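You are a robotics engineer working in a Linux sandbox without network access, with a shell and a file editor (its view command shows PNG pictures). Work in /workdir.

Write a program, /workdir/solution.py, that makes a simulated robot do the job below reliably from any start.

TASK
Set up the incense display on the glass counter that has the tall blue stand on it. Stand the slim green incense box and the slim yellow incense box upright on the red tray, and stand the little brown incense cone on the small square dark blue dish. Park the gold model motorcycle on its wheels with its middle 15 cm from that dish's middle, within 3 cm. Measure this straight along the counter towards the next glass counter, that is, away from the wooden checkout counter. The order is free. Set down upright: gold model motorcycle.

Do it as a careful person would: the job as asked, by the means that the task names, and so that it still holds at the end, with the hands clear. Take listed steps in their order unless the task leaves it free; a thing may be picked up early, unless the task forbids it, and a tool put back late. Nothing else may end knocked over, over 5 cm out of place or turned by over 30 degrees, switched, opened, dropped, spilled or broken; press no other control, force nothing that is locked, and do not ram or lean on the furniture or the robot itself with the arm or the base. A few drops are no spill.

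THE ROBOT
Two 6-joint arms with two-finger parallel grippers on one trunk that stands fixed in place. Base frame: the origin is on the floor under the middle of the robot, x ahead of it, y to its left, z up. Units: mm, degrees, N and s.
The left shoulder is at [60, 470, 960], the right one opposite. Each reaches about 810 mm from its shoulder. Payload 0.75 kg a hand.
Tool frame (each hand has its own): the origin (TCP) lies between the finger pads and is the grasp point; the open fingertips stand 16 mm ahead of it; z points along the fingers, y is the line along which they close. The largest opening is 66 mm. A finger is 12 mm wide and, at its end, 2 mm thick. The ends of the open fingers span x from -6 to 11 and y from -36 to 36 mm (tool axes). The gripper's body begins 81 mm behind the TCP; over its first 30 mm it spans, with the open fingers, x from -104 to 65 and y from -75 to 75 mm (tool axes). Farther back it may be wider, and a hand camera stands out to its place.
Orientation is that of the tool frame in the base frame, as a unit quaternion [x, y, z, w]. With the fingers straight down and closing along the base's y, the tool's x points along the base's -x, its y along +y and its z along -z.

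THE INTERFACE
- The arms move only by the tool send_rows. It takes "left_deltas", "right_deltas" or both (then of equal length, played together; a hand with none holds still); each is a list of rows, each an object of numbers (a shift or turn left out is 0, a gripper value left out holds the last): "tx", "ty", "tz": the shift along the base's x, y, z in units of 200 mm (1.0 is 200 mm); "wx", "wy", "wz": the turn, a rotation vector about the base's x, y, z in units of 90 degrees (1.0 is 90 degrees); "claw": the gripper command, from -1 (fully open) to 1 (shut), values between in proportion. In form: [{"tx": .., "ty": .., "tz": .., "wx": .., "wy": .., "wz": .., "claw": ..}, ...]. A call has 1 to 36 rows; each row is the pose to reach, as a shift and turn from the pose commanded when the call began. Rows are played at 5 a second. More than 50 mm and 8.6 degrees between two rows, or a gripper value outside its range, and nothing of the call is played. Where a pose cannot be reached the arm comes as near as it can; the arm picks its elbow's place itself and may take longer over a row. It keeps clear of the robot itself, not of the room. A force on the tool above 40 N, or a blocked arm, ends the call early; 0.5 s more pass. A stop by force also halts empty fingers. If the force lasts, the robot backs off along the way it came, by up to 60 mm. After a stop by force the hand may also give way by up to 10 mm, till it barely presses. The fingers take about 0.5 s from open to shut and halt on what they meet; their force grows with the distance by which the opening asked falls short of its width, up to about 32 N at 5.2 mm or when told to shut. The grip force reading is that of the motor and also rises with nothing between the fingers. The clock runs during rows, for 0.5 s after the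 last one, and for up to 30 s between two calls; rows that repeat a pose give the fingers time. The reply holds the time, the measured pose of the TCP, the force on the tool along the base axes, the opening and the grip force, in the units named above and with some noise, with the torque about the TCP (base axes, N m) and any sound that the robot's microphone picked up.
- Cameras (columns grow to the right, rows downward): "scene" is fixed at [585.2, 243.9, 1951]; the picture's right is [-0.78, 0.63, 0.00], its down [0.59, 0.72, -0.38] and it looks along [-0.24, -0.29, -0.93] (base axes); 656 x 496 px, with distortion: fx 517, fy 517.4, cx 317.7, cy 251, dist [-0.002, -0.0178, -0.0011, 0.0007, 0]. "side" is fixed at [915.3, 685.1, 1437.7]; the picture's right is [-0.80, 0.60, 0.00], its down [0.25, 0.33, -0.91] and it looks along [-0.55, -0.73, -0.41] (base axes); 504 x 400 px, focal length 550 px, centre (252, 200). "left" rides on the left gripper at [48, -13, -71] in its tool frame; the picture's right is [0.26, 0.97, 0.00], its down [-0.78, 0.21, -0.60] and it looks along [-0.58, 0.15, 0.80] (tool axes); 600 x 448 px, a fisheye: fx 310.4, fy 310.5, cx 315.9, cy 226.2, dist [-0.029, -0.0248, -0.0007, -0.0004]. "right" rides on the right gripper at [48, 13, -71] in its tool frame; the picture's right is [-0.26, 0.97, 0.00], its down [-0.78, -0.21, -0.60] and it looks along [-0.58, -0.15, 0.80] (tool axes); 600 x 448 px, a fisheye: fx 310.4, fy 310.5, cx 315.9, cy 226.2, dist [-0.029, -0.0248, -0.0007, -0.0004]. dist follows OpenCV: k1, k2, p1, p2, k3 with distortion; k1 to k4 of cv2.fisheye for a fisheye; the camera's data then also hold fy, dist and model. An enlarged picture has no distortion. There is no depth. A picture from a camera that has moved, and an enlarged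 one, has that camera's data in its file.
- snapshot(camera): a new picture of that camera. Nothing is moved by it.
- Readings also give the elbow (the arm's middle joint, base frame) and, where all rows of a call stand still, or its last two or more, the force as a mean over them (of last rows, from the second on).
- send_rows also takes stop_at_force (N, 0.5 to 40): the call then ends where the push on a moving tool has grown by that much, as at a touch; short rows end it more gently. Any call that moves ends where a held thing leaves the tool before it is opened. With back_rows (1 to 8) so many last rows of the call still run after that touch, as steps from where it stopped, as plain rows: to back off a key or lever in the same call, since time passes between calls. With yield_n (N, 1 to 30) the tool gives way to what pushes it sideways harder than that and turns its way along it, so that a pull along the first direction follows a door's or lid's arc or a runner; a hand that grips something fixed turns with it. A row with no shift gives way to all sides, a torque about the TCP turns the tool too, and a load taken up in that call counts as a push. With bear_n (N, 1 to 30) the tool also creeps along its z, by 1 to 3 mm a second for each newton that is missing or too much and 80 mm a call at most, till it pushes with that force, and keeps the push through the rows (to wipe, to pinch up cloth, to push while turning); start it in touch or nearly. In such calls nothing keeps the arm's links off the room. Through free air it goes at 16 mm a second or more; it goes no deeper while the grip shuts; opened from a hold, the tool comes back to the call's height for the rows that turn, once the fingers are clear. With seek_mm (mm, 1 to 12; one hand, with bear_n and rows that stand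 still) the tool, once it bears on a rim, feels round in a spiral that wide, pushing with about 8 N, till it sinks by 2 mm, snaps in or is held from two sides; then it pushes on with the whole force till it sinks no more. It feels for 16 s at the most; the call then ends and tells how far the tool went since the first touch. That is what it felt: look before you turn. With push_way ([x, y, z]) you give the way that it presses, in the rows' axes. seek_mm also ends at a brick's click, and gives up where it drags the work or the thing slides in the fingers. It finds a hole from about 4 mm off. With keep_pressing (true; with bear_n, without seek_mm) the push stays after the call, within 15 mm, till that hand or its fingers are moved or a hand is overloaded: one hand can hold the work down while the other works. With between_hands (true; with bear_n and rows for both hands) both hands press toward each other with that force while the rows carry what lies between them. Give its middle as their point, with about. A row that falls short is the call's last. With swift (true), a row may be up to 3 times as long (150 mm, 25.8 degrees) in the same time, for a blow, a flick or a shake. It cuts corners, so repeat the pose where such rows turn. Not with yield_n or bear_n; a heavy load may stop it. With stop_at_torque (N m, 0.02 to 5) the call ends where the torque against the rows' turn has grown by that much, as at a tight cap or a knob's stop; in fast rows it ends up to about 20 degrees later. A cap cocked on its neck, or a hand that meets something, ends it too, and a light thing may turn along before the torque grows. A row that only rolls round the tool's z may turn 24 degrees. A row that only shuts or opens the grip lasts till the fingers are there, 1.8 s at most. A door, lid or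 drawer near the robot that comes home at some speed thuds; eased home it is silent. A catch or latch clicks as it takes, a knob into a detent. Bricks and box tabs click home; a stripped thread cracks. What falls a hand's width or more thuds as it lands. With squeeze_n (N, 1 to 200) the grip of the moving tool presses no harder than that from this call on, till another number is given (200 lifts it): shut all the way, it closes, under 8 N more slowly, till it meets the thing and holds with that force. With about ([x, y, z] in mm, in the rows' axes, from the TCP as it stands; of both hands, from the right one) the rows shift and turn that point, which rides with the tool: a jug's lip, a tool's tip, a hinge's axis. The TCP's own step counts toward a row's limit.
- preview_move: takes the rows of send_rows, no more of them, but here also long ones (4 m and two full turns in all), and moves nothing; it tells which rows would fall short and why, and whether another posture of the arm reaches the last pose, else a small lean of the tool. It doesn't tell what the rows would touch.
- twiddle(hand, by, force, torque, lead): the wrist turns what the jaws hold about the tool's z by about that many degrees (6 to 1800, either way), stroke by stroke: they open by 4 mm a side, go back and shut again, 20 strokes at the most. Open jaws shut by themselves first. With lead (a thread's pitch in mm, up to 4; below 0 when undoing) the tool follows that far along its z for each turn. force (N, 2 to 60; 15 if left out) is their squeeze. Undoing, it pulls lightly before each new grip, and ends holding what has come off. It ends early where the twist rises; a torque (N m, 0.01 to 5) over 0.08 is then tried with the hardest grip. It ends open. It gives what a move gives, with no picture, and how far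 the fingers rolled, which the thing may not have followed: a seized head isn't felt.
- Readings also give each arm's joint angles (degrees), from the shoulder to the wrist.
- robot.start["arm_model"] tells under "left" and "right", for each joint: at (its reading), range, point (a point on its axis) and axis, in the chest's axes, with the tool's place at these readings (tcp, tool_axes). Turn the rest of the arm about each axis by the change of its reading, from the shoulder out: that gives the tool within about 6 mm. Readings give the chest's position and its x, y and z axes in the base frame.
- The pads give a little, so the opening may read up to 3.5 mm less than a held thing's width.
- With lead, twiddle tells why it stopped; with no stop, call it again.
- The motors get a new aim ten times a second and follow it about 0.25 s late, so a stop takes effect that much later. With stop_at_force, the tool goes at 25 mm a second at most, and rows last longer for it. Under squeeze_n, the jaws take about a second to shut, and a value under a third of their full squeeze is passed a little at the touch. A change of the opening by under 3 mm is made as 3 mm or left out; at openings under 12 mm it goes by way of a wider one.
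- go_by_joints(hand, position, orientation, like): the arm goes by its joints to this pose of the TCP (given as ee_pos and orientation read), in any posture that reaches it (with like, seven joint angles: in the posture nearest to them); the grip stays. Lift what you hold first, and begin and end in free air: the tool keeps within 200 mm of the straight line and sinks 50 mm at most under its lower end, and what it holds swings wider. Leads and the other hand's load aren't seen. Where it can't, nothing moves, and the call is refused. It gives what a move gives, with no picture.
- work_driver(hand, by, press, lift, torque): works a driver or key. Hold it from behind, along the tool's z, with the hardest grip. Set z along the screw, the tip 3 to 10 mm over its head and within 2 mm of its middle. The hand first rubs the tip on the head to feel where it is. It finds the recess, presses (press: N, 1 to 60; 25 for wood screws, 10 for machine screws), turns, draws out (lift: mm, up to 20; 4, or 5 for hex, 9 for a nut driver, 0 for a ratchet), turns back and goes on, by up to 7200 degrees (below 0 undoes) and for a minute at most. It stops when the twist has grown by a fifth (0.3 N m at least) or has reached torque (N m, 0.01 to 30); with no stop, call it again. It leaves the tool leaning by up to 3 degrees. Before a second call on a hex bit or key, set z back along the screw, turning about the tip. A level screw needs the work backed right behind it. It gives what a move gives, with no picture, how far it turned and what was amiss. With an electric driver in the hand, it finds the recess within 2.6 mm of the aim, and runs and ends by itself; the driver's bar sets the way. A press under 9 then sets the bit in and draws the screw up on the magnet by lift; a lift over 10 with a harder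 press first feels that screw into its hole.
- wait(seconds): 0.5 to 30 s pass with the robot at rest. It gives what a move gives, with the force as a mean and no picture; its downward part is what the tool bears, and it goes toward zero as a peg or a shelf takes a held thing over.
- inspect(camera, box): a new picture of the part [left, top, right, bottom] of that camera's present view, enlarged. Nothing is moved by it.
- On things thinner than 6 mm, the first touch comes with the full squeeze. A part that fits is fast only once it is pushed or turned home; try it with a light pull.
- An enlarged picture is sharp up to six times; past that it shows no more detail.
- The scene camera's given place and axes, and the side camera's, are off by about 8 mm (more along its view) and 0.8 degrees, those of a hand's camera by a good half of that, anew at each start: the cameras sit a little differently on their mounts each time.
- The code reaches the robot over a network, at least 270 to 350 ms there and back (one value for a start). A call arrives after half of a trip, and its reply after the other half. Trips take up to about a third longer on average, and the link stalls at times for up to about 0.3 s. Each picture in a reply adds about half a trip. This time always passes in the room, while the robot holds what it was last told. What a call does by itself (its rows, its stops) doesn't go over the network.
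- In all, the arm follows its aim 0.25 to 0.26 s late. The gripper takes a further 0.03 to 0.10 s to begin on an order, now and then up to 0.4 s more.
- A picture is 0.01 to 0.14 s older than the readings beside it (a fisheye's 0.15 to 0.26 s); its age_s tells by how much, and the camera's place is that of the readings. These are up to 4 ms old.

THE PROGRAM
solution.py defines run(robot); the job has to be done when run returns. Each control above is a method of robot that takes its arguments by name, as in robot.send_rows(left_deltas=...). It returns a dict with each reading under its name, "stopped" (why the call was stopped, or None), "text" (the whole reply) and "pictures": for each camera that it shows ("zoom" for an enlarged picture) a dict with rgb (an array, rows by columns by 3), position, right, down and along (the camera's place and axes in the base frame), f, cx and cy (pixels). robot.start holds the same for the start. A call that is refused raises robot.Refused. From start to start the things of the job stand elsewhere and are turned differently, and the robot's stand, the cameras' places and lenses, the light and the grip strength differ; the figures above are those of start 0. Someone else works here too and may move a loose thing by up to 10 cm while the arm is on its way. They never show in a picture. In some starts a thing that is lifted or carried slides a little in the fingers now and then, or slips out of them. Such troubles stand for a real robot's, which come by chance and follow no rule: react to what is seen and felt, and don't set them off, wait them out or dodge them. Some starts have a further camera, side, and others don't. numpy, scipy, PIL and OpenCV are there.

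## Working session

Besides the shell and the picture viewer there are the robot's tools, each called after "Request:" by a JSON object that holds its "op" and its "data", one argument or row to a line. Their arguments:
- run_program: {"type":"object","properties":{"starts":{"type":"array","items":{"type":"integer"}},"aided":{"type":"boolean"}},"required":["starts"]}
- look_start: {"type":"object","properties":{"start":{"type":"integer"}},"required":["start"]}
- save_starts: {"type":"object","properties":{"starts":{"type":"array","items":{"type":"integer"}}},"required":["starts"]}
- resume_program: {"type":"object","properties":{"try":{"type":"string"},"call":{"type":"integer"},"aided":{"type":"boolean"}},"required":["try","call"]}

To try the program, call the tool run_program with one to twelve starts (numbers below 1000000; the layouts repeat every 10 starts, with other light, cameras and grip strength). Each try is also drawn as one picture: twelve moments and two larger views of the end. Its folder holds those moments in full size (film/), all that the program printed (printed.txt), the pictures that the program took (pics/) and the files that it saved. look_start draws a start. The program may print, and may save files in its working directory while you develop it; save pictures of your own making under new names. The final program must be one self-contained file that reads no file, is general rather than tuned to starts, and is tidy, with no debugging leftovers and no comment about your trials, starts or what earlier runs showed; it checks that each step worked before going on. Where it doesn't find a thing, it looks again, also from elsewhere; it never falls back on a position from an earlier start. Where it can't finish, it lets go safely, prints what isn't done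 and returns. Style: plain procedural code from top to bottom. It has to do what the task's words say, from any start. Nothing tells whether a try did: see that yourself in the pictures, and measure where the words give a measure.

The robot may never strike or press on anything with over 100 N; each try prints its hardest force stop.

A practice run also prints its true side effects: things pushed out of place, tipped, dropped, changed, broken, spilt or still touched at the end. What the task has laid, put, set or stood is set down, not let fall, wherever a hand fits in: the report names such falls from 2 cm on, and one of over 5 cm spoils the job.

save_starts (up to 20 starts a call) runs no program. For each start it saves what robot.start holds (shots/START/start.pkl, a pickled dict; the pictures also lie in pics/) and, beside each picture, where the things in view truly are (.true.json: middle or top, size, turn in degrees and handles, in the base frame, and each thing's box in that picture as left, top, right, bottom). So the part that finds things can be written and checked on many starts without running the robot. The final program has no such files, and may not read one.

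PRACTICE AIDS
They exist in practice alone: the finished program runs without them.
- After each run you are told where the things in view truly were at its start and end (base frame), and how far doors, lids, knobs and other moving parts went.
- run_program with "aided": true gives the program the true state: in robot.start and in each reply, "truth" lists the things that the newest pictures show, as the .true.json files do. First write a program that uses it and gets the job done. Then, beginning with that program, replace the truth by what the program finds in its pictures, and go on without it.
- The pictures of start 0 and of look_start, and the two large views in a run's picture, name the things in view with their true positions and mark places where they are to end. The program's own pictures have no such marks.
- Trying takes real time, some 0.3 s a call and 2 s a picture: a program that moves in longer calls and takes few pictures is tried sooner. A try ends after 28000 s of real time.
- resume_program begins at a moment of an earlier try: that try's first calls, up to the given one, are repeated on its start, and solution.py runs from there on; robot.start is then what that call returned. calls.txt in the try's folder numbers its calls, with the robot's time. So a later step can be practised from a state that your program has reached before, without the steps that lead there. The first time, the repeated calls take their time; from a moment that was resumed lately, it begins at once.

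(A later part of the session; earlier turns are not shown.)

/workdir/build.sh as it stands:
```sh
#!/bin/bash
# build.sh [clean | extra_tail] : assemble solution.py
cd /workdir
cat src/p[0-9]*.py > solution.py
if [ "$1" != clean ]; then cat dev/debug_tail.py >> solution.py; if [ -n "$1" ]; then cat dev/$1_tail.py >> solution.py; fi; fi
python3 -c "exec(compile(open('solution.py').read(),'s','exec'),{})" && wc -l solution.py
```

View /workdir/runs/019_start56/film.png

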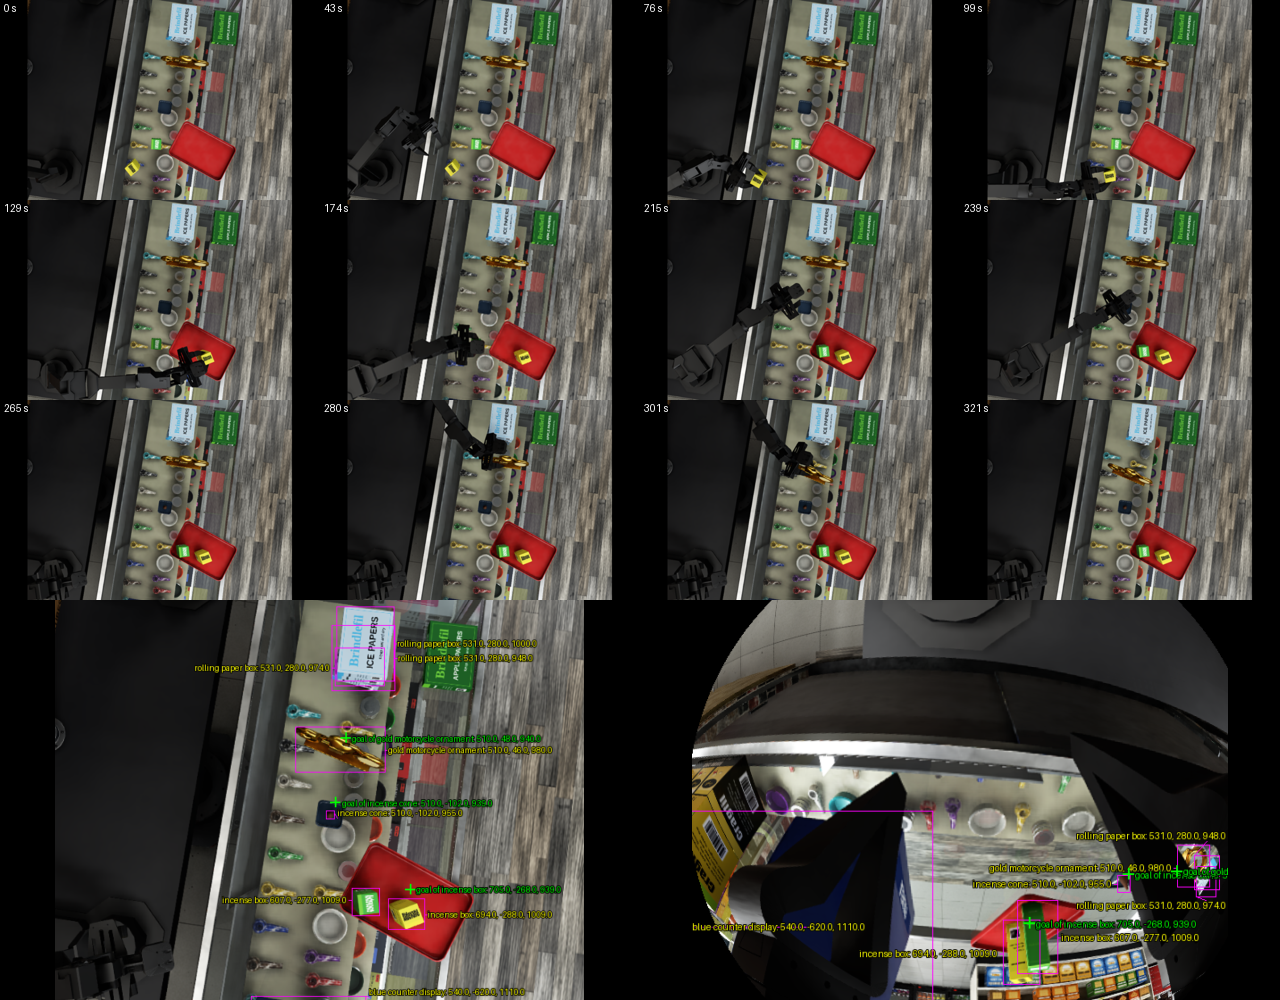

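```bash
cd /workdir && cp -r src src_v5 && ./build.sh clean && cp solution.py solution_v5.py && grep -n -i "truth\|open(\|pickle\|debug\|imwrite\|start [0-9]\|trial" solution.py; awk 'length>120' solution.py | wc -l; grep -n "#" solution.py | cut -c1-150; md5sum solution.py
```

```text
1540 solution.py
0
15:GLASS = 935.0                       # height of the counter's top
16:FLOOR = 4.0                         # thickness of the floor of the tray and of the dish
17:PARKING = np.array([0.0, 150.0])    # from the dish towards the next counter, on the robot's left
25:# ---------------------------------------------------------------- poses
91:# ---------------------------------------------------------------- shapes
118:SHAPE = {   # convex parts, with the origin under the middle of the foot
131:LYING = {"green box": 90 * DEG, "yellow box": 90 * DEG, "cone": 102 * DEG}     # the tilt of a thing on its side
133:          "fingers": 1}             # how far a first guess of the outline may be off
135:COLOUR = {  # hue and its tolerance in degrees, least saturation, least brightness
179:# ---------------------------------------------------------------- the arms
231:# ---------------------------------------------------------------- what is known, and how well
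245:FOUND = spread((60, 60, 0.3), (0.15, 0.15, 30))     # a thing that may stand anywhere near
246:SET_DOWN = spread((4, 4, 0.3), (0.15, 0.15, 4))     # a thing that was let go here
247:IN_HAND = spread((6, 0.8, 6), (1.5, 8, 1.5))        # a thing that may have slid between the pads
379:# ---------------------------------------------------------------- pictures
470:# ---------------------------------------------------------------- outlines (in the camera's frame)
607:    slope = np.c_[slope, np.ones(len(slope))]       # blur may swell or shrink the whole outline
614:# ---------------------------------------------------------------- looking
734:    if name == "motorcycle" and fit["match"] < 0.8:     # from some sides its front and back look alike
741:    rough = dict(fit, noise=fit["noise"] + np.diag(spread(2, 2) ** 2))      # a glaring top is missing from the outline
797:        if tilt and name in BOXES:      # its ends look alike; the foot is the one nearer to where it stood
889:    if name == "cone":      # it tapers, so the fingers tell
907:# ---------------------------------------------------------------- planning
910:GRASP = {   # things are held low and carried low, so that one that slips comes to stand between the fingers
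918:PAD_MIDDLE = 5.5        # along the tool's x
919:CONE_TAPER = 0.46       # loss of width for each mm of height
920:STAND_OFF = 120.0       # the hand comes and goes along its fingers over this distance
921:HOPELESS = 200.0        # the cost from which on a move isn't made
922:STRETCHED = 62 * DEG    # with the elbow straighter than this, the joints' friction reads as a large force
923:TAUT = 44 * DEG         # and from here on it may stop the arm
1019:    skews = np.arange(-30, 31, 10) if name == "cone" and lies(name, pose) else [0]      # the pads turn it straight
1052:    costs += 20 * np.sin(YAWS) ** 2 + 1 - np.cos(YAWS) * pose_of(world, name)[0, 0]     # across the counter
1108:    front = holds[:, 1, 1] > 0.5        # the other sides give the same poses of the tool
1137:    awkward += 2 * world["tries"].count(name) * world["random"].random(len(holds))     # a new try varies the hold
1153:    headings = bearings + wrap(np.arctan2(-ends[:, 0, 1], ends[:, 1, 1]) - bearings)    # within the wrist's stops
1205:# ---------------------------------------------------------------- moving
1311:# ---------------------------------------------------------------- the job
1313:STAGE = 40.0        # how far a thing is carried between two looks at it
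1314:HOVER = 9.0         # the height of the last look before it is set down
1315:DELAY = {"green box": 0, "yellow box": 0, "cone": 6, "motorcycle": 12}      # the order, other things being equal
1347:    for name in LYING:      # from aslant, a standing thing can look like a lying one
1454:        poses = places(world, name)[0]      # by now they are known better
b9ef33dc7cedeb8e666ad2e96f2b91ea  solution.py
```

Request:
{"op": "run_program", "data": {
  "starts": [100,101,102,103,104,105,106,107,108,109]
}}

```text
start 100: the program ran to its end; ended at 317 s after 194 calls; force stops 0; side effects: none; picture: runs/020_start100/film.png
truly, at the start (base frame, mm): incense box middle [339.0, -208.0, 1005.0], turned 29.0 degrees; rolling tray top [646.0, -81.0, 939.0], turned 77.0 degrees; incense box middle [346.0, -37.0, 1005.0], turned 131.0 degrees; incense cone middle [360.0, 167.0, 951.0], turned 28.0 degrees; incense dish top [526.0, 130.0, 939.0], turned 180.0 degrees; gold motorcycle ornament middle [394.0, 281.0, 980.0], turned 180.0 degrees; far case glass top top [595.0, -185.0, 935.0], turned 90.0 degrees; incense dish middle [526.0, 130.0, 939.0], turned 180.0 degrees; rolling tray middle [646.0, -81.0, 944.0], turned 77.0 degrees; glass pipe middle [466.0, -57.0, 729.0], turned 89.0 degrees; pouch pack middle [561.0, -418.0, 1147.0], turned 90.0 degrees; glass pipe middle [462.0, -152.0, 729.0], turned 87.0 degrees; rolling paper box middle [430.0, 514.0, 1000.0], turned 92.0 degrees; glass pipe middle [456.0, 39.0, 729.0], turned 89.0 degrees; glass pipe middle [461.0, 134.0, 729.0], turned 86.0 degrees
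truly, at the end (base frame, mm): incense box middle [627.0, -75.0, 1009.0], turned 45.0 degrees; rolling tray top [646.0, -81.0, 939.0], turned 77.0 degrees; incense box middle [586.0, -154.0, 1009.0], turned 120.0 degrees; incense cone middle [524.0, 131.0, 955.0], turned -4.0 degrees; incense dish top [526.0, 130.0, 939.0], turned 180.0 degrees; gold motorcycle ornament middle [527.0, 279.0, 980.0], turned -179.0 degrees; far case glass top top [595.0, -185.0, 935.0], turned 90.0 degrees; rolling paper box middle [430.0, 514.0, 1000.0], turned 92.0 degrees; rolling paper box middle [430.0, 514.0, 974.0], turned 90.0 degrees; rolling paper box middle [430.0, 514.0, 948.0], turned 84.0 degrees; blue counter display middle [590.0, -470.0, 1110.0], turned 90.0 degrees; pouch pack middle [561.0, -418.0, 1147.0], turned 90.0 degrees; pouch pack middle [562.0, -476.0, 1147.0], turned 90.0 degrees; cone carton middle [410.0, -750.0, 1107.0], turned 92.0 degrees; pouch pack middle [561.0, -535.0, 1147.0], turned 90.0 degrees; cone carton middle [410.0, -750.0, 992.0], turned 92.0 degrees
The green box has slid in the fingers.
The display is set up.

start 101: the program ran to its end; ended at 285 s after 176 calls; force stops 0; side effects: none; picture: runs/020_start101/film.png
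truly, at the start (base frame, mm): incense box middle [365.0, -213.0, 1005.0], turned 30.0 degrees; rolling tray top [576.0, -97.0, 939.0], turned 86.0 degrees; incense box middle [434.0, -40.0, 1005.0], turned 162.0 degrees; incense cone middle [378.0, -42.0, 951.0], turned -11.0 degrees; incense dish top [467.0, 86.0, 939.0], turned 180.0 degrees; gold motorcycle ornament middle [384.0, 212.0, 980.0], turned 180.0 degrees; far case glass top top [595.0, -85.0, 935.0], turned 90.0 degrees; incense dish middle [467.0, 86.0, 939.0], turned 180.0 degrees; pouch pack middle [561.0, -318.0, 1147.0], turned 90.0 degrees; blue counter display middle [590.0, -370.0, 1110.0], turned 90.0 degrees; rolling tray middle [576.0, -97.0, 944.0], turned 86.0 degrees; pouch pack middle [562.0, -376.0, 1147.0], turned 90.0 degrees; rolling paper box middle [430.0, 474.0, 1000.0], turned 92.0 degrees; pouch pack middle [627.0, -318.0, 1062.0], turned 90.0 degrees; rolling paper box middle [430.0, 474.0, 974.0], turned 90.0 degrees; pouch pack middle [561.0, -435.0, 1147.0], turned 90.0 degrees
truly, at the end (base frame, mm): incense box middle [595.0, -164.0, 1009.0], turned 0.0 degrees; rolling tray top [577.0, -97.0, 939.0], turned 86.0 degrees; incense box middle [533.0, -92.0, 1009.0], turned 105.0 degrees; incense cone middle [467.0, 86.0, 955.0], turned 55.0 degrees; incense dish top [467.0, 85.0, 939.0], turned -180.0 degrees; gold motorcycle ornament middle [468.0, 235.0, 980.0], turned -180.0 degrees; far case glass top top [595.0, -85.0, 935.0], turned 90.0 degrees; rolling paper box middle [430.0, 474.0, 1000.0], turned 92.0 degrees; rolling paper box middle [430.0, 474.0, 974.0], turned 90.0 degrees; cone carton middle [410.0, -650.0, 1107.0], turned 92.0 degrees; rolling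 paper box middle [430.0, 474.0, 948.0], turned 84.0 degrees; blue counter display middle [590.0, -370.0, 1110.0], turned 90.0 degrees; cone carton middle [410.0, -650.0, 992.0], turned 92.0 degrees; pouch pack middle [561.0, -435.0, 1147.0], turned 90.0 degrees; pouch pack middle [562.0, -376.0, 1147.0], turned 90.0 degrees; pouch pack middle [561.0, -318.0, 1147.0], turned 90.0 degrees
The display is set up.

start 102: the program ran to its end; ended at 314 s after 195 calls; force stops 0; side effects: none; picture: runs/020_start102/film.png
truly, at the start (base frame, mm): incense box middle [393.0, -203.0, 1005.0], turned -11.0 degrees; rolling tray top [615.0, -82.0, 939.0], turned -128.0 degrees; incense box middle [370.0, 27.0, 1005.0], turned -16.0 degrees; incense cone middle [295.0, 151.0, 951.0], turned 107.0 degrees; incense dish top [547.0, 150.0, 939.0], turned 180.0 degrees; gold motorcycle ornament middle [370.0, 261.0, 980.0], turned 180.0 degrees; far case glass top top [545.0, -235.0, 935.0], turned 90.0 degrees; incense dish middle [547.0, 150.0, 939.0], turned 180.0 degrees; rolling paper box middle [380.0, 515.0, 1000.0], turned 92.0 degrees; rolling paper box middle [380.0, 515.0, 974.0], turned 90.0 degrees; rolling tray middle [615.0, -82.0, 944.0], turned -128.0 degrees; rolling paper box middle [380.0, 515.0, 948.0], turned 84.0 degrees; glass pipe middle [404.0, 180.0, 729.0], turned 89.0 degrees; glass pipe middle [416.0, -107.0, 729.0], turned 89.0 degrees; glass pipe middle [407.0, 275.0, 729.0], turned 89.0 degrees; glass pipe middle [411.0, 84.0, 729.0], turned 86.0 degrees
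truly, at the end (base frame, mm): incense box middle [528.0, -124.0, 1009.0], turned 15.0 degrees; rolling tray top [616.0, -82.0, 939.0], turned -128.0 degrees; incense box middle [593.0, -176.0, 1009.0], turned -60.0 degrees; incense cone middle [548.0, 151.0, 955.0], turned 70.0 degrees; incense dish top [547.0, 150.0, 939.0], turned 180.0 degrees; gold motorcycle ornament middle [547.0, 300.0, 980.0], turned -180.0 degrees; far case glass top top [545.0, -235.0, 935.0], turned 90.0 degrees; rolling paper box middle [380.0, 515.0, 1000.0], turned 92.0 degrees; rolling paper box middle [380.0, 515.0, 974.0], turned 90.0 degrees; rolling paper box middle [380.0, 515.0, 948.0], turned 84.0 degrees; blue counter display middle [540.0, -520.0, 1110.0], turned 90.0 degrees; pouch pack middle [511.0, -468.0, 1147.0], turned 90.0 degrees; pouch pack middle [512.0, -526.0, 1147.0], turned 90.0 degrees; cone carton middle [360.0, -800.0, 1107.0], turned 92.0 degrees; pouch pack middle [577.0, -468.0, 1062.0], turned 90.0 degrees; pouch pack middle [577.0, -526.0, 1062.0], turned 90.0 degrees
The display is set up.

start 103: the simulator could not run this start; take another

start 104: the program ran to its end; ended at 328 s after 194 calls; force stops 0; side effects: none; picture: runs/020_start104/film.png
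truly, at the start (base frame, mm): incense box middle [313.0, -125.0, 1005.0], turned -14.0 degrees; rolling tray top [581.0, -51.0, 939.0], turned -83.0 degrees; incense box middle [323.0, 43.0, 1005.0], turned 176.0 degrees; incense cone middle [386.0, 162.0, 951.0], turned -93.0 degrees; incense dish top [549.0, 164.0, 939.0], turned -180.0 degrees; gold motorcycle ornament middle [442.0, 292.0, 980.0], turned -180.0 degrees; far case glass top top [545.0, -35.0, 935.0], turned 90.0 degrees; cone carton middle [360.0, -600.0, 1107.0], turned 92.0 degrees; blue counter display middle [540.0, -320.0, 1110.0], turned 90.0 degrees; pouch pack middle [511.0, -384.0, 1147.0], turned 90.0 degrees; pouch pack middle [512.0, -326.0, 1147.0], turned 90.0 degrees; cone carton middle [360.0, -600.0, 992.0], turned 92.0 degrees; pouch pack middle [511.0, -268.0, 1147.0], turned 90.0 degrees; pouch pack middle [579.0, -384.0, 1062.0], turned 90.0 degrees; pouch pack middle [577.0, -326.0, 1062.0], turned 90.0 degrees; incense dish middle [549.0, 164.0, 939.0], turned -180.0 degrees
truly, at the end (base frame, mm): incense box middle [534.0, 9.0, 1009.0], turned 31.0 degrees; rolling tray top [581.0, -51.0, 939.0], turned -82.0 degrees; incense box middle [567.0, -118.0, 1009.0], turned 90.0 degrees; incense cone middle [549.0, 165.0, 955.0], turned -88.0 degrees; incense dish top [550.0, 164.0, 939.0], turned 180.0 degrees; gold motorcycle ornament middle [552.0, 312.0, 980.0], turned -180.0 degrees; far case glass top top [545.0, -35.0, 935.0], turned 90.0 degrees; cone carton middle [360.0, -600.0, 1107.0], turned 92.0 degrees; cone carton middle [360.0, -600.0, 992.0], turned 92.0 degrees; blue counter display middle [540.0, -320.0, 1110.0], turned 90.0 degrees; rolling paper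 box middle [420.0, 580.0, 1000.0], turned 92.0 degrees; pouch pack middle [511.0, -384.0, 1147.0], turned 90.0 degrees; rolling paper box middle [420.0, 580.0, 974.0], turned 90.0 degrees; pouch pack middle [512.0, -326.0, 1147.0], turned 90.0 degrees; rolling paper box middle [420.0, 580.0, 948.0], turned 84.0 degrees; pouch pack middle [511.0, -268.0, 1147.0], turned 90.0 degrees
The yellow box has slid in the fingers.
The display is set up.

start 105: the program ran to its end; ended at 292 s after 177 calls; force stops 0; side effects: none; picture: runs/020_start105/film.png
truly, at the start (base frame, mm): incense box middle [400.0, -283.0, 1005.0], turned -180.0 degrees; rolling tray top [596.0, -91.0, 939.0], turned 80.0 degrees; incense box middle [392.0, -198.0, 1005.0], turned -4.0 degrees; incense cone middle [371.0, 13.0, 951.0], turned 180.0 degrees; incense dish top [455.0, 147.0, 939.0], turned -180.0 degrees; gold motorcycle ornament middle [439.0, 228.0, 980.0], turned -180.0 degrees; far case glass top top [595.0, -185.0, 935.0], turned 90.0 degrees; incense dish middle [455.0, 147.0, 939.0], turned -180.0 degrees; rolling tray middle [596.0, -91.0, 944.0], turned 80.0 degrees; pouch pack middle [561.0, -418.0, 1147.0], turned 90.0 degrees; rolling paper box middle [430.0, 479.0, 1000.0], turned 92.0 degrees; blue counter display middle [590.0, -470.0, 1110.0], turned 90.0 degrees; rolling paper box middle [430.0, 479.0, 974.0], turned 90.0 degrees; glass pipe middle [461.0, 135.0, 729.0], turned 86.0 degrees; glass pipe middle [456.0, 39.0, 729.0], turned 89.0 degrees; glass pipe middle [462.0, -152.0, 729.0], turned 87.0 degrees
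truly, at the end (base frame, mm): incense box middle [564.0, -149.0, 1009.0], turned -150.0 degrees; rolling tray top [597.0, -89.0, 939.0], turned 80.0 degrees; incense box middle [578.0, -63.0, 1009.0], turned 45.0 degrees; incense cone middle [455.0, 146.0, 955.0], turned -92.0 degrees; incense dish top [456.0, 146.0, 939.0], turned -180.0 degrees; gold motorcycle ornament middle [453.0, 296.0, 980.0], turned 180.0 degrees; far case glass top top [595.0, -185.0, 935.0], turned 90.0 degrees; rolling paper box middle [430.0, 479.0, 1000.0], turned 92.0 degrees; rolling paper box middle [430.0, 479.0, 974.0], turned 90.0 degrees; rolling paper box middle [430.0, 479.0, 948.0], turned 84.0 degrees; blue counter display middle [590.0, -470.0, 1110.0], turned 90.0 degrees; pouch pack middle [561.0, -418.0, 1147.0], turned 90.0 degrees; pouch pack middle [562.0, -476.0, 1147.0], turned 90.0 degrees; pouch pack middle [561.0, -534.0, 1147.0], turned 90.0 degrees; cone carton middle [410.0, -750.0, 1107.0], turned 92.0 degrees; cone carton middle [410.0, -750.0, 992.0], turned 92.0 degrees
The display is set up.

start 106: the simulator could not run this start; take another

start 107: the program ran to its end; ended at 336 s after 215 calls; force stops 0; side effects: none; picture: runs/020_start107/film.png
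truly, at the start (base frame, mm): incense box middle [423.0, -231.0, 1005.0], turned -28.0 degrees; rolling tray top [633.0, -75.0, 939.0], turned -92.0 degrees; incense box middle [298.0, -49.0, 1005.0], turned -97.0 degrees; incense cone middle [289.0, 144.0, 951.0], turned -52.0 degrees; incense dish top [599.0, 152.0, 939.0], turned 180.0 degrees; gold motorcycle ornament middle [338.0, 230.0, 980.0], turned 180.0 degrees; far case glass top top [545.0, -135.0, 935.0], turned 90.0 degrees; rolling paper box middle [380.0, 528.0, 1000.0], turned 92.0 degrees; pouch pack middle [511.0, -368.0, 1147.0], turned 90.0 degrees; rolling paper box middle [380.0, 528.0, 974.0], turned 90.0 degrees; incense dish middle [599.0, 152.0, 939.0], turned 180.0 degrees; blue counter display middle [540.0, -420.0, 1110.0], turned 90.0 degrees; rolling paper box middle [380.0, 528.0, 948.0], turned 84.0 degrees; rolling tray middle [633.0, -75.0, 944.0], turned -92.0 degrees; glass pipe middle [412.0, -102.0, 729.0], turned 87.0 degrees; pouch pack middle [512.0, -426.0, 1147.0], turned 90.0 degrees
truly, at the end (base frame, mm): incense box middle [589.0, -156.0, 1009.0], turned 29.0 degrees; rolling tray top [633.0, -75.0, 939.0], turned -92.0 degrees; incense box middle [614.0, -54.0, 1009.0], turned -76.0 degrees; incense cone middle [597.0, 152.0, 955.0], turned -107.0 degrees; incense dish top [599.0, 152.0, 939.0], turned 180.0 degrees; gold motorcycle ornament middle [601.0, 301.0, 980.0], turned -179.0 degrees; far case glass top top [545.0, -135.0, 935.0], turned 90.0 degrees; rolling paper box middle [380.0, 528.0, 1000.0], turned 92.0 degrees; rolling paper box middle [380.0, 528.0, 974.0], turned 90.0 degrees; blue counter display middle [540.0, -420.0, 1110.0], turned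 90.0 degrees; rolling paper box middle [380.0, 528.0, 948.0], turned 84.0 degrees; cone carton middle [360.0, -700.0, 1107.0], turned 92.0 degrees; pouch pack middle [512.0, -426.0, 1147.0], turned 90.0 degrees; pouch pack middle [511.0, -368.0, 1147.0], turned 90.0 degrees; pouch pack middle [511.0, -485.0, 1147.0], turned 90.0 degrees; cone carton middle [360.0, -700.0, 992.0], turned 92.0 degrees
The yellow box has slid in the fingers.
The yellow box has slid in the fingers.
The display is set up.

start 108: the program ran to its end; ended at 318 s after 197 calls; force stops 0; side effects: none; picture: runs/020_start108/film.png
truly, at the start (base frame, mm): incense box middle [369.0, -225.0, 1005.0], turned 158.0 degrees; rolling tray top [548.0, -79.0, 939.0], turned -121.0 degrees; incense box middle [293.0, 67.0, 1005.0], turned 58.0 degrees; incense cone middle [350.0, 242.0, 951.0], turned -144.0 degrees; incense dish top [549.0, 151.0, 939.0], turned -180.0 degrees; gold motorcycle ornament middle [406.0, 397.0, 980.0], turned -180.0 degrees; far case glass top top [545.0, -135.0, 935.0], turned 90.0 degrees; blue counter display middle [540.0, -420.0, 1110.0], turned 90.0 degrees; pouch pack middle [512.0, -426.0, 1147.0], turned 90.0 degrees; pouch pack middle [511.0, -368.0, 1147.0], turned 90.0 degrees; pouch pack middle [511.0, -484.0, 1147.0], turned 90.0 degrees; pouch pack middle [577.0, -426.0, 1062.0], turned 90.0 degrees; cone carton middle [360.0, -700.0, 1107.0], turned 92.0 degrees; pouch pack middle [577.0, -368.0, 1062.0], turned 90.0 degrees; pouch pack middle [579.0, -484.0, 1062.0], turned 90.0 degrees; incense dish middle [549.0, 151.0, 939.0], turned -180.0 degrees
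truly, at the end (base frame, mm): incense box middle [498.0, -122.0, 1009.0], turned -135.0 degrees; rolling tray top [550.0, -77.0, 939.0], turned -121.0 degrees; incense box middle [541.0, -48.0, 1009.0], turned 45.0 degrees; incense cone middle [548.0, 153.0, 955.0], turned 153.0 degrees; incense dish top [549.0, 151.0, 939.0], turned -180.0 degrees; gold motorcycle ornament middle [553.0, 300.0, 980.0], turned -179.0 degrees; far case glass top top [545.0, -135.0, 935.0], turned 90.0 degrees; rolling paper box middle [380.0, 554.0, 1000.0], turned 92.0 degrees; blue counter display middle [540.0, -420.0, 1110.0], turned 90.0 degrees; rolling paper box middle [380.0, 554.0, 974.0], turned 90.0 degrees; rolling paper box middle [380.0, 554.0, 948.0], turned 84.0 degrees; cone carton middle [360.0, -700.0, 1107.0], turned 92.0 degrees; pouch pack middle [512.0, -426.0, 1147.0], turned 90.0 degrees; pouch pack middle [511.0, -484.0, 1147.0], turned 90.0 degrees; pouch pack middle [511.0, -368.0, 1147.0], turned 90.0 degrees; cone carton middle [360.0, -700.0, 992.0], turned 92.0 degrees
Trying again: the cone isn't where it was
The motorcycle has slid in the fingers.
The display is set up.

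start 109: the simulator could not run this start; take another
```

```bash
cd /workdir && md5sum solution.py solution_v5.py && wc -l solution.py && ls runs | tail -12
```

```text
b9ef33dc7cedeb8e666ad2e96f2b91ea  solution.py
b9ef33dc7cedeb8e666ad2e96f2b91ea  solution_v5.py
1540 solution.py
019_start44
019_start45
019_start47
019_start53
019_start56
020_start100
020_start101
020_start102
020_start104
020_start105
020_start107
020_start108
```

Request:
{"op": "run_program", "data": {
  "starts": [113,116,119]
}}

```text
start 113: the program ran to its end; ended at 319 s after 194 calls; force stops 0; side effects: none; picture: runs/021_start113/film.png
truly, at the start (base frame, mm): incense box middle [384.0, -152.0, 1005.0], turned 59.0 degrees; rolling tray top [699.0, -127.0, 939.0], turned 157.0 degrees; incense box middle [364.0, 40.0, 1005.0], turned 27.0 degrees; incense cone middle [553.0, 90.0, 951.0], turned 152.0 degrees; incense dish top [636.0, 131.0, 939.0], turned 180.0 degrees; gold motorcycle ornament middle [446.0, 305.0, 980.0], turned 180.0 degrees; far case glass top top [595.0, -185.0, 935.0], turned 90.0 degrees; incense dish middle [636.0, 131.0, 939.0], turned 180.0 degrees; rolling paper box middle [430.0, 501.0, 1000.0], turned 92.0 degrees; rolling paper box middle [430.0, 501.0, 974.0], turned 90.0 degrees; glass pipe middle [466.0, -57.0, 729.0], turned 89.0 degrees; glass pipe middle [461.0, 134.0, 729.0], turned 86.0 degrees; glass pipe middle [456.0, 39.0, 729.0], turned 89.0 degrees
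truly, at the end (base frame, mm): incense box middle [605.0, -131.0, 1009.0], turned 30.0 degrees; rolling tray top [700.0, -127.0, 939.0], turned 157.0 degrees; incense box middle [685.0, -167.0, 1009.0], turned 30.0 degrees; incense cone middle [637.0, 134.0, 955.0], turned 154.0 degrees; incense dish top [636.0, 131.0, 939.0], turned 180.0 degrees; gold motorcycle ornament middle [636.0, 279.0, 980.0], turned 165.0 degrees; far case glass top top [595.0, -185.0, 935.0], turned 90.0 degrees; rolling paper box middle [430.0, 501.0, 1000.0], turned 92.0 degrees; rolling paper box middle [430.0, 501.0, 974.0], turned 90.0 degrees; rolling paper box middle [430.0, 501.0, 948.0], turned 84.0 degrees; blue counter display middle [590.0, -470.0, 1110.0], turned 90.0 degrees; pouch pack middle [561.0, -418.0, 1147.0], turned 90.0 degrees; pouch pack middle [562.0, -476.0, 1147.0], turned 90.0 degrees; cone carton middle [410.0, -750.0, 1107.0], turned 92.0 degrees; pouch pack middle [561.0, -535.0, 1147.0], turned 90.0 degrees; cone carton middle [410.0, -750.0, 992.0], turned 92.0 degrees
The display is set up.

start 116: the program ran to its end; ended at 315 s after 189 calls; force stops 0; side effects: none; picture: runs/021_start116/film.png
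truly, at the start (base frame, mm): incense box middle [412.0, -374.0, 1005.0], turned -42.0 degrees; rolling tray top [701.0, -269.0, 939.0], turned 160.0 degrees; incense box middle [494.0, -264.0, 1005.0], turned -84.0 degrees; incense cone middle [517.0, -23.0, 951.0], turned 72.0 degrees; incense dish top [510.0, -102.0, 939.0], turned -180.0 degrees; gold motorcycle ornament middle [567.0, 113.0, 980.0], turned -180.0 degrees; far case glass top top [545.0, -335.0, 935.0], turned 90.0 degrees; lighter carton middle [400.0, 700.0, 1065.0], turned 110.0 degrees; incense dish middle [510.0, -102.0, 939.0], turned -180.0 degrees; glass taster middle [582.0, 579.0, 1034.0], turned 100.0 degrees; glass taster middle [577.0, 605.0, 1034.0], turned 100.0 degrees; rolling paper box middle [531.0, 280.0, 1000.0], turned 92.0 degrees; glass taster middle [573.0, 632.0, 1034.0], turned 100.0 degrees; glass taster middle [568.0, 658.0, 1034.0], turned 100.0 degrees; rolling paper box middle [531.0, 280.0, 974.0], turned 90.0 degrees; glass taster middle [612.0, 584.0, 1034.0], turned 100.0 degrees
truly, at the end (base frame, mm): incense box middle [714.0, -297.0, 1009.0], turned 30.0 degrees; rolling tray top [702.0, -269.0, 939.0], turned 160.0 degrees; incense box middle [636.0, -265.0, 1009.0], turned -76.0 degrees; incense cone middle [510.0, -103.0, 955.0], turned 69.0 degrees; incense dish top [510.0, -102.0, 939.0], turned 180.0 degrees; gold motorcycle ornament middle [511.0, 47.0, 980.0], turned 165.0 degrees; far case glass top top [545.0, -335.0, 935.0], turned 90.0 degrees; blue counter display middle [540.0, -620.0, 1110.0], turned 90.0 degrees; pouch pack middle [511.0, -568.0, 1147.0], turned 90.0 degrees; lighter carton middle [400.0, 700.0, 1065.0], turned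 110.0 degrees; pouch pack middle [512.0, -626.0, 1147.0], turned 90.0 degrees; rolling paper box middle [531.0, 280.0, 1000.0], turned 92.0 degrees; pouch pack middle [511.0, -684.0, 1147.0], turned 90.0 degrees; rolling paper box middle [531.0, 280.0, 974.0], turned 90.0 degrees; pouch pack middle [577.0, -568.0, 1062.0], turned 90.0 degrees; rolling paper box middle [531.0, 280.0, 948.0], turned 84.0 degrees
The green box has slid in the fingers.
The display is set up.

start 119: the program ran to its end; ended at 297 s after 176 calls; force stops 0; side effects: none; picture: runs/021_start119/film.png
truly, at the start (base frame, mm): incense box middle [465.0, -256.0, 1005.0], turned -27.0 degrees; rolling tray top [653.0, -174.0, 939.0], turned 169.0 degrees; incense box middle [424.0, -80.0, 1005.0], turned 12.0 degrees; incense cone middle [391.0, 105.0, 951.0], turned -57.0 degrees; incense dish top [553.0, 132.0, 939.0], turned -180.0 degrees; gold motorcycle ornament middle [431.0, 317.0, 980.0], turned -180.0 degrees; far case glass top top [545.0, -135.0, 935.0], turned 90.0 degrees; incense dish middle [553.0, 132.0, 939.0], turned -180.0 degrees; pouch pack middle [511.0, -368.0, 1147.0], turned 90.0 degrees; rolling paper box middle [483.0, 480.0, 1000.0], turned 92.0 degrees; rolling paper box middle [483.0, 480.0, 974.0], turned 90.0 degrees; blue counter display middle [540.0, -420.0, 1110.0], turned 90.0 degrees; rolling paper box middle [483.0, 480.0, 948.0], turned 84.0 degrees; pouch pack middle [512.0, -426.0, 1147.0], turned 90.0 degrees; pouch pack middle [577.0, -368.0, 1062.0], turned 90.0 degrees; glass pipe middle [412.0, -102.0, 729.0], turned 87.0 degrees
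truly, at the end (base frame, mm): incense box middle [561.0, -198.0, 1009.0], turned -15.0 degrees; rolling tray top [653.0, -174.0, 939.0], turned 169.0 degrees; incense box middle [616.0, -126.0, 1009.0], turned 1.0 degrees; incense cone middle [555.0, 132.0, 955.0], turned -44.0 degrees; incense dish top [553.0, 132.0, 939.0], turned -180.0 degrees; gold motorcycle ornament middle [554.0, 281.0, 980.0], turned 180.0 degrees; far case glass top top [545.0, -135.0, 935.0], turned 90.0 degrees; blue counter display middle [540.0, -420.0, 1110.0], turned 90.0 degrees; cone carton middle [360.0, -700.0, 1107.0], turned 92.0 degrees; pouch pack middle [512.0, -426.0, 1147.0], turned 90.0 degrees; pouch pack middle [511.0, -484.0, 1147.0], turned 90.0 degrees; pouch pack middle [511.0, -368.0, 1147.0], turned 90.0 degrees; rolling paper box middle [483.0, 480.0, 1000.0], turned 92.0 degrees; rolling paper box middle [483.0, 480.0, 974.0], turned 90.0 degrees; cone carton middle [360.0, -700.0, 992.0], turned 92.0 degrees; rolling paper box middle [483.0, 480.0, 948.0], turned 84.0 degrees
The display is set up.
```

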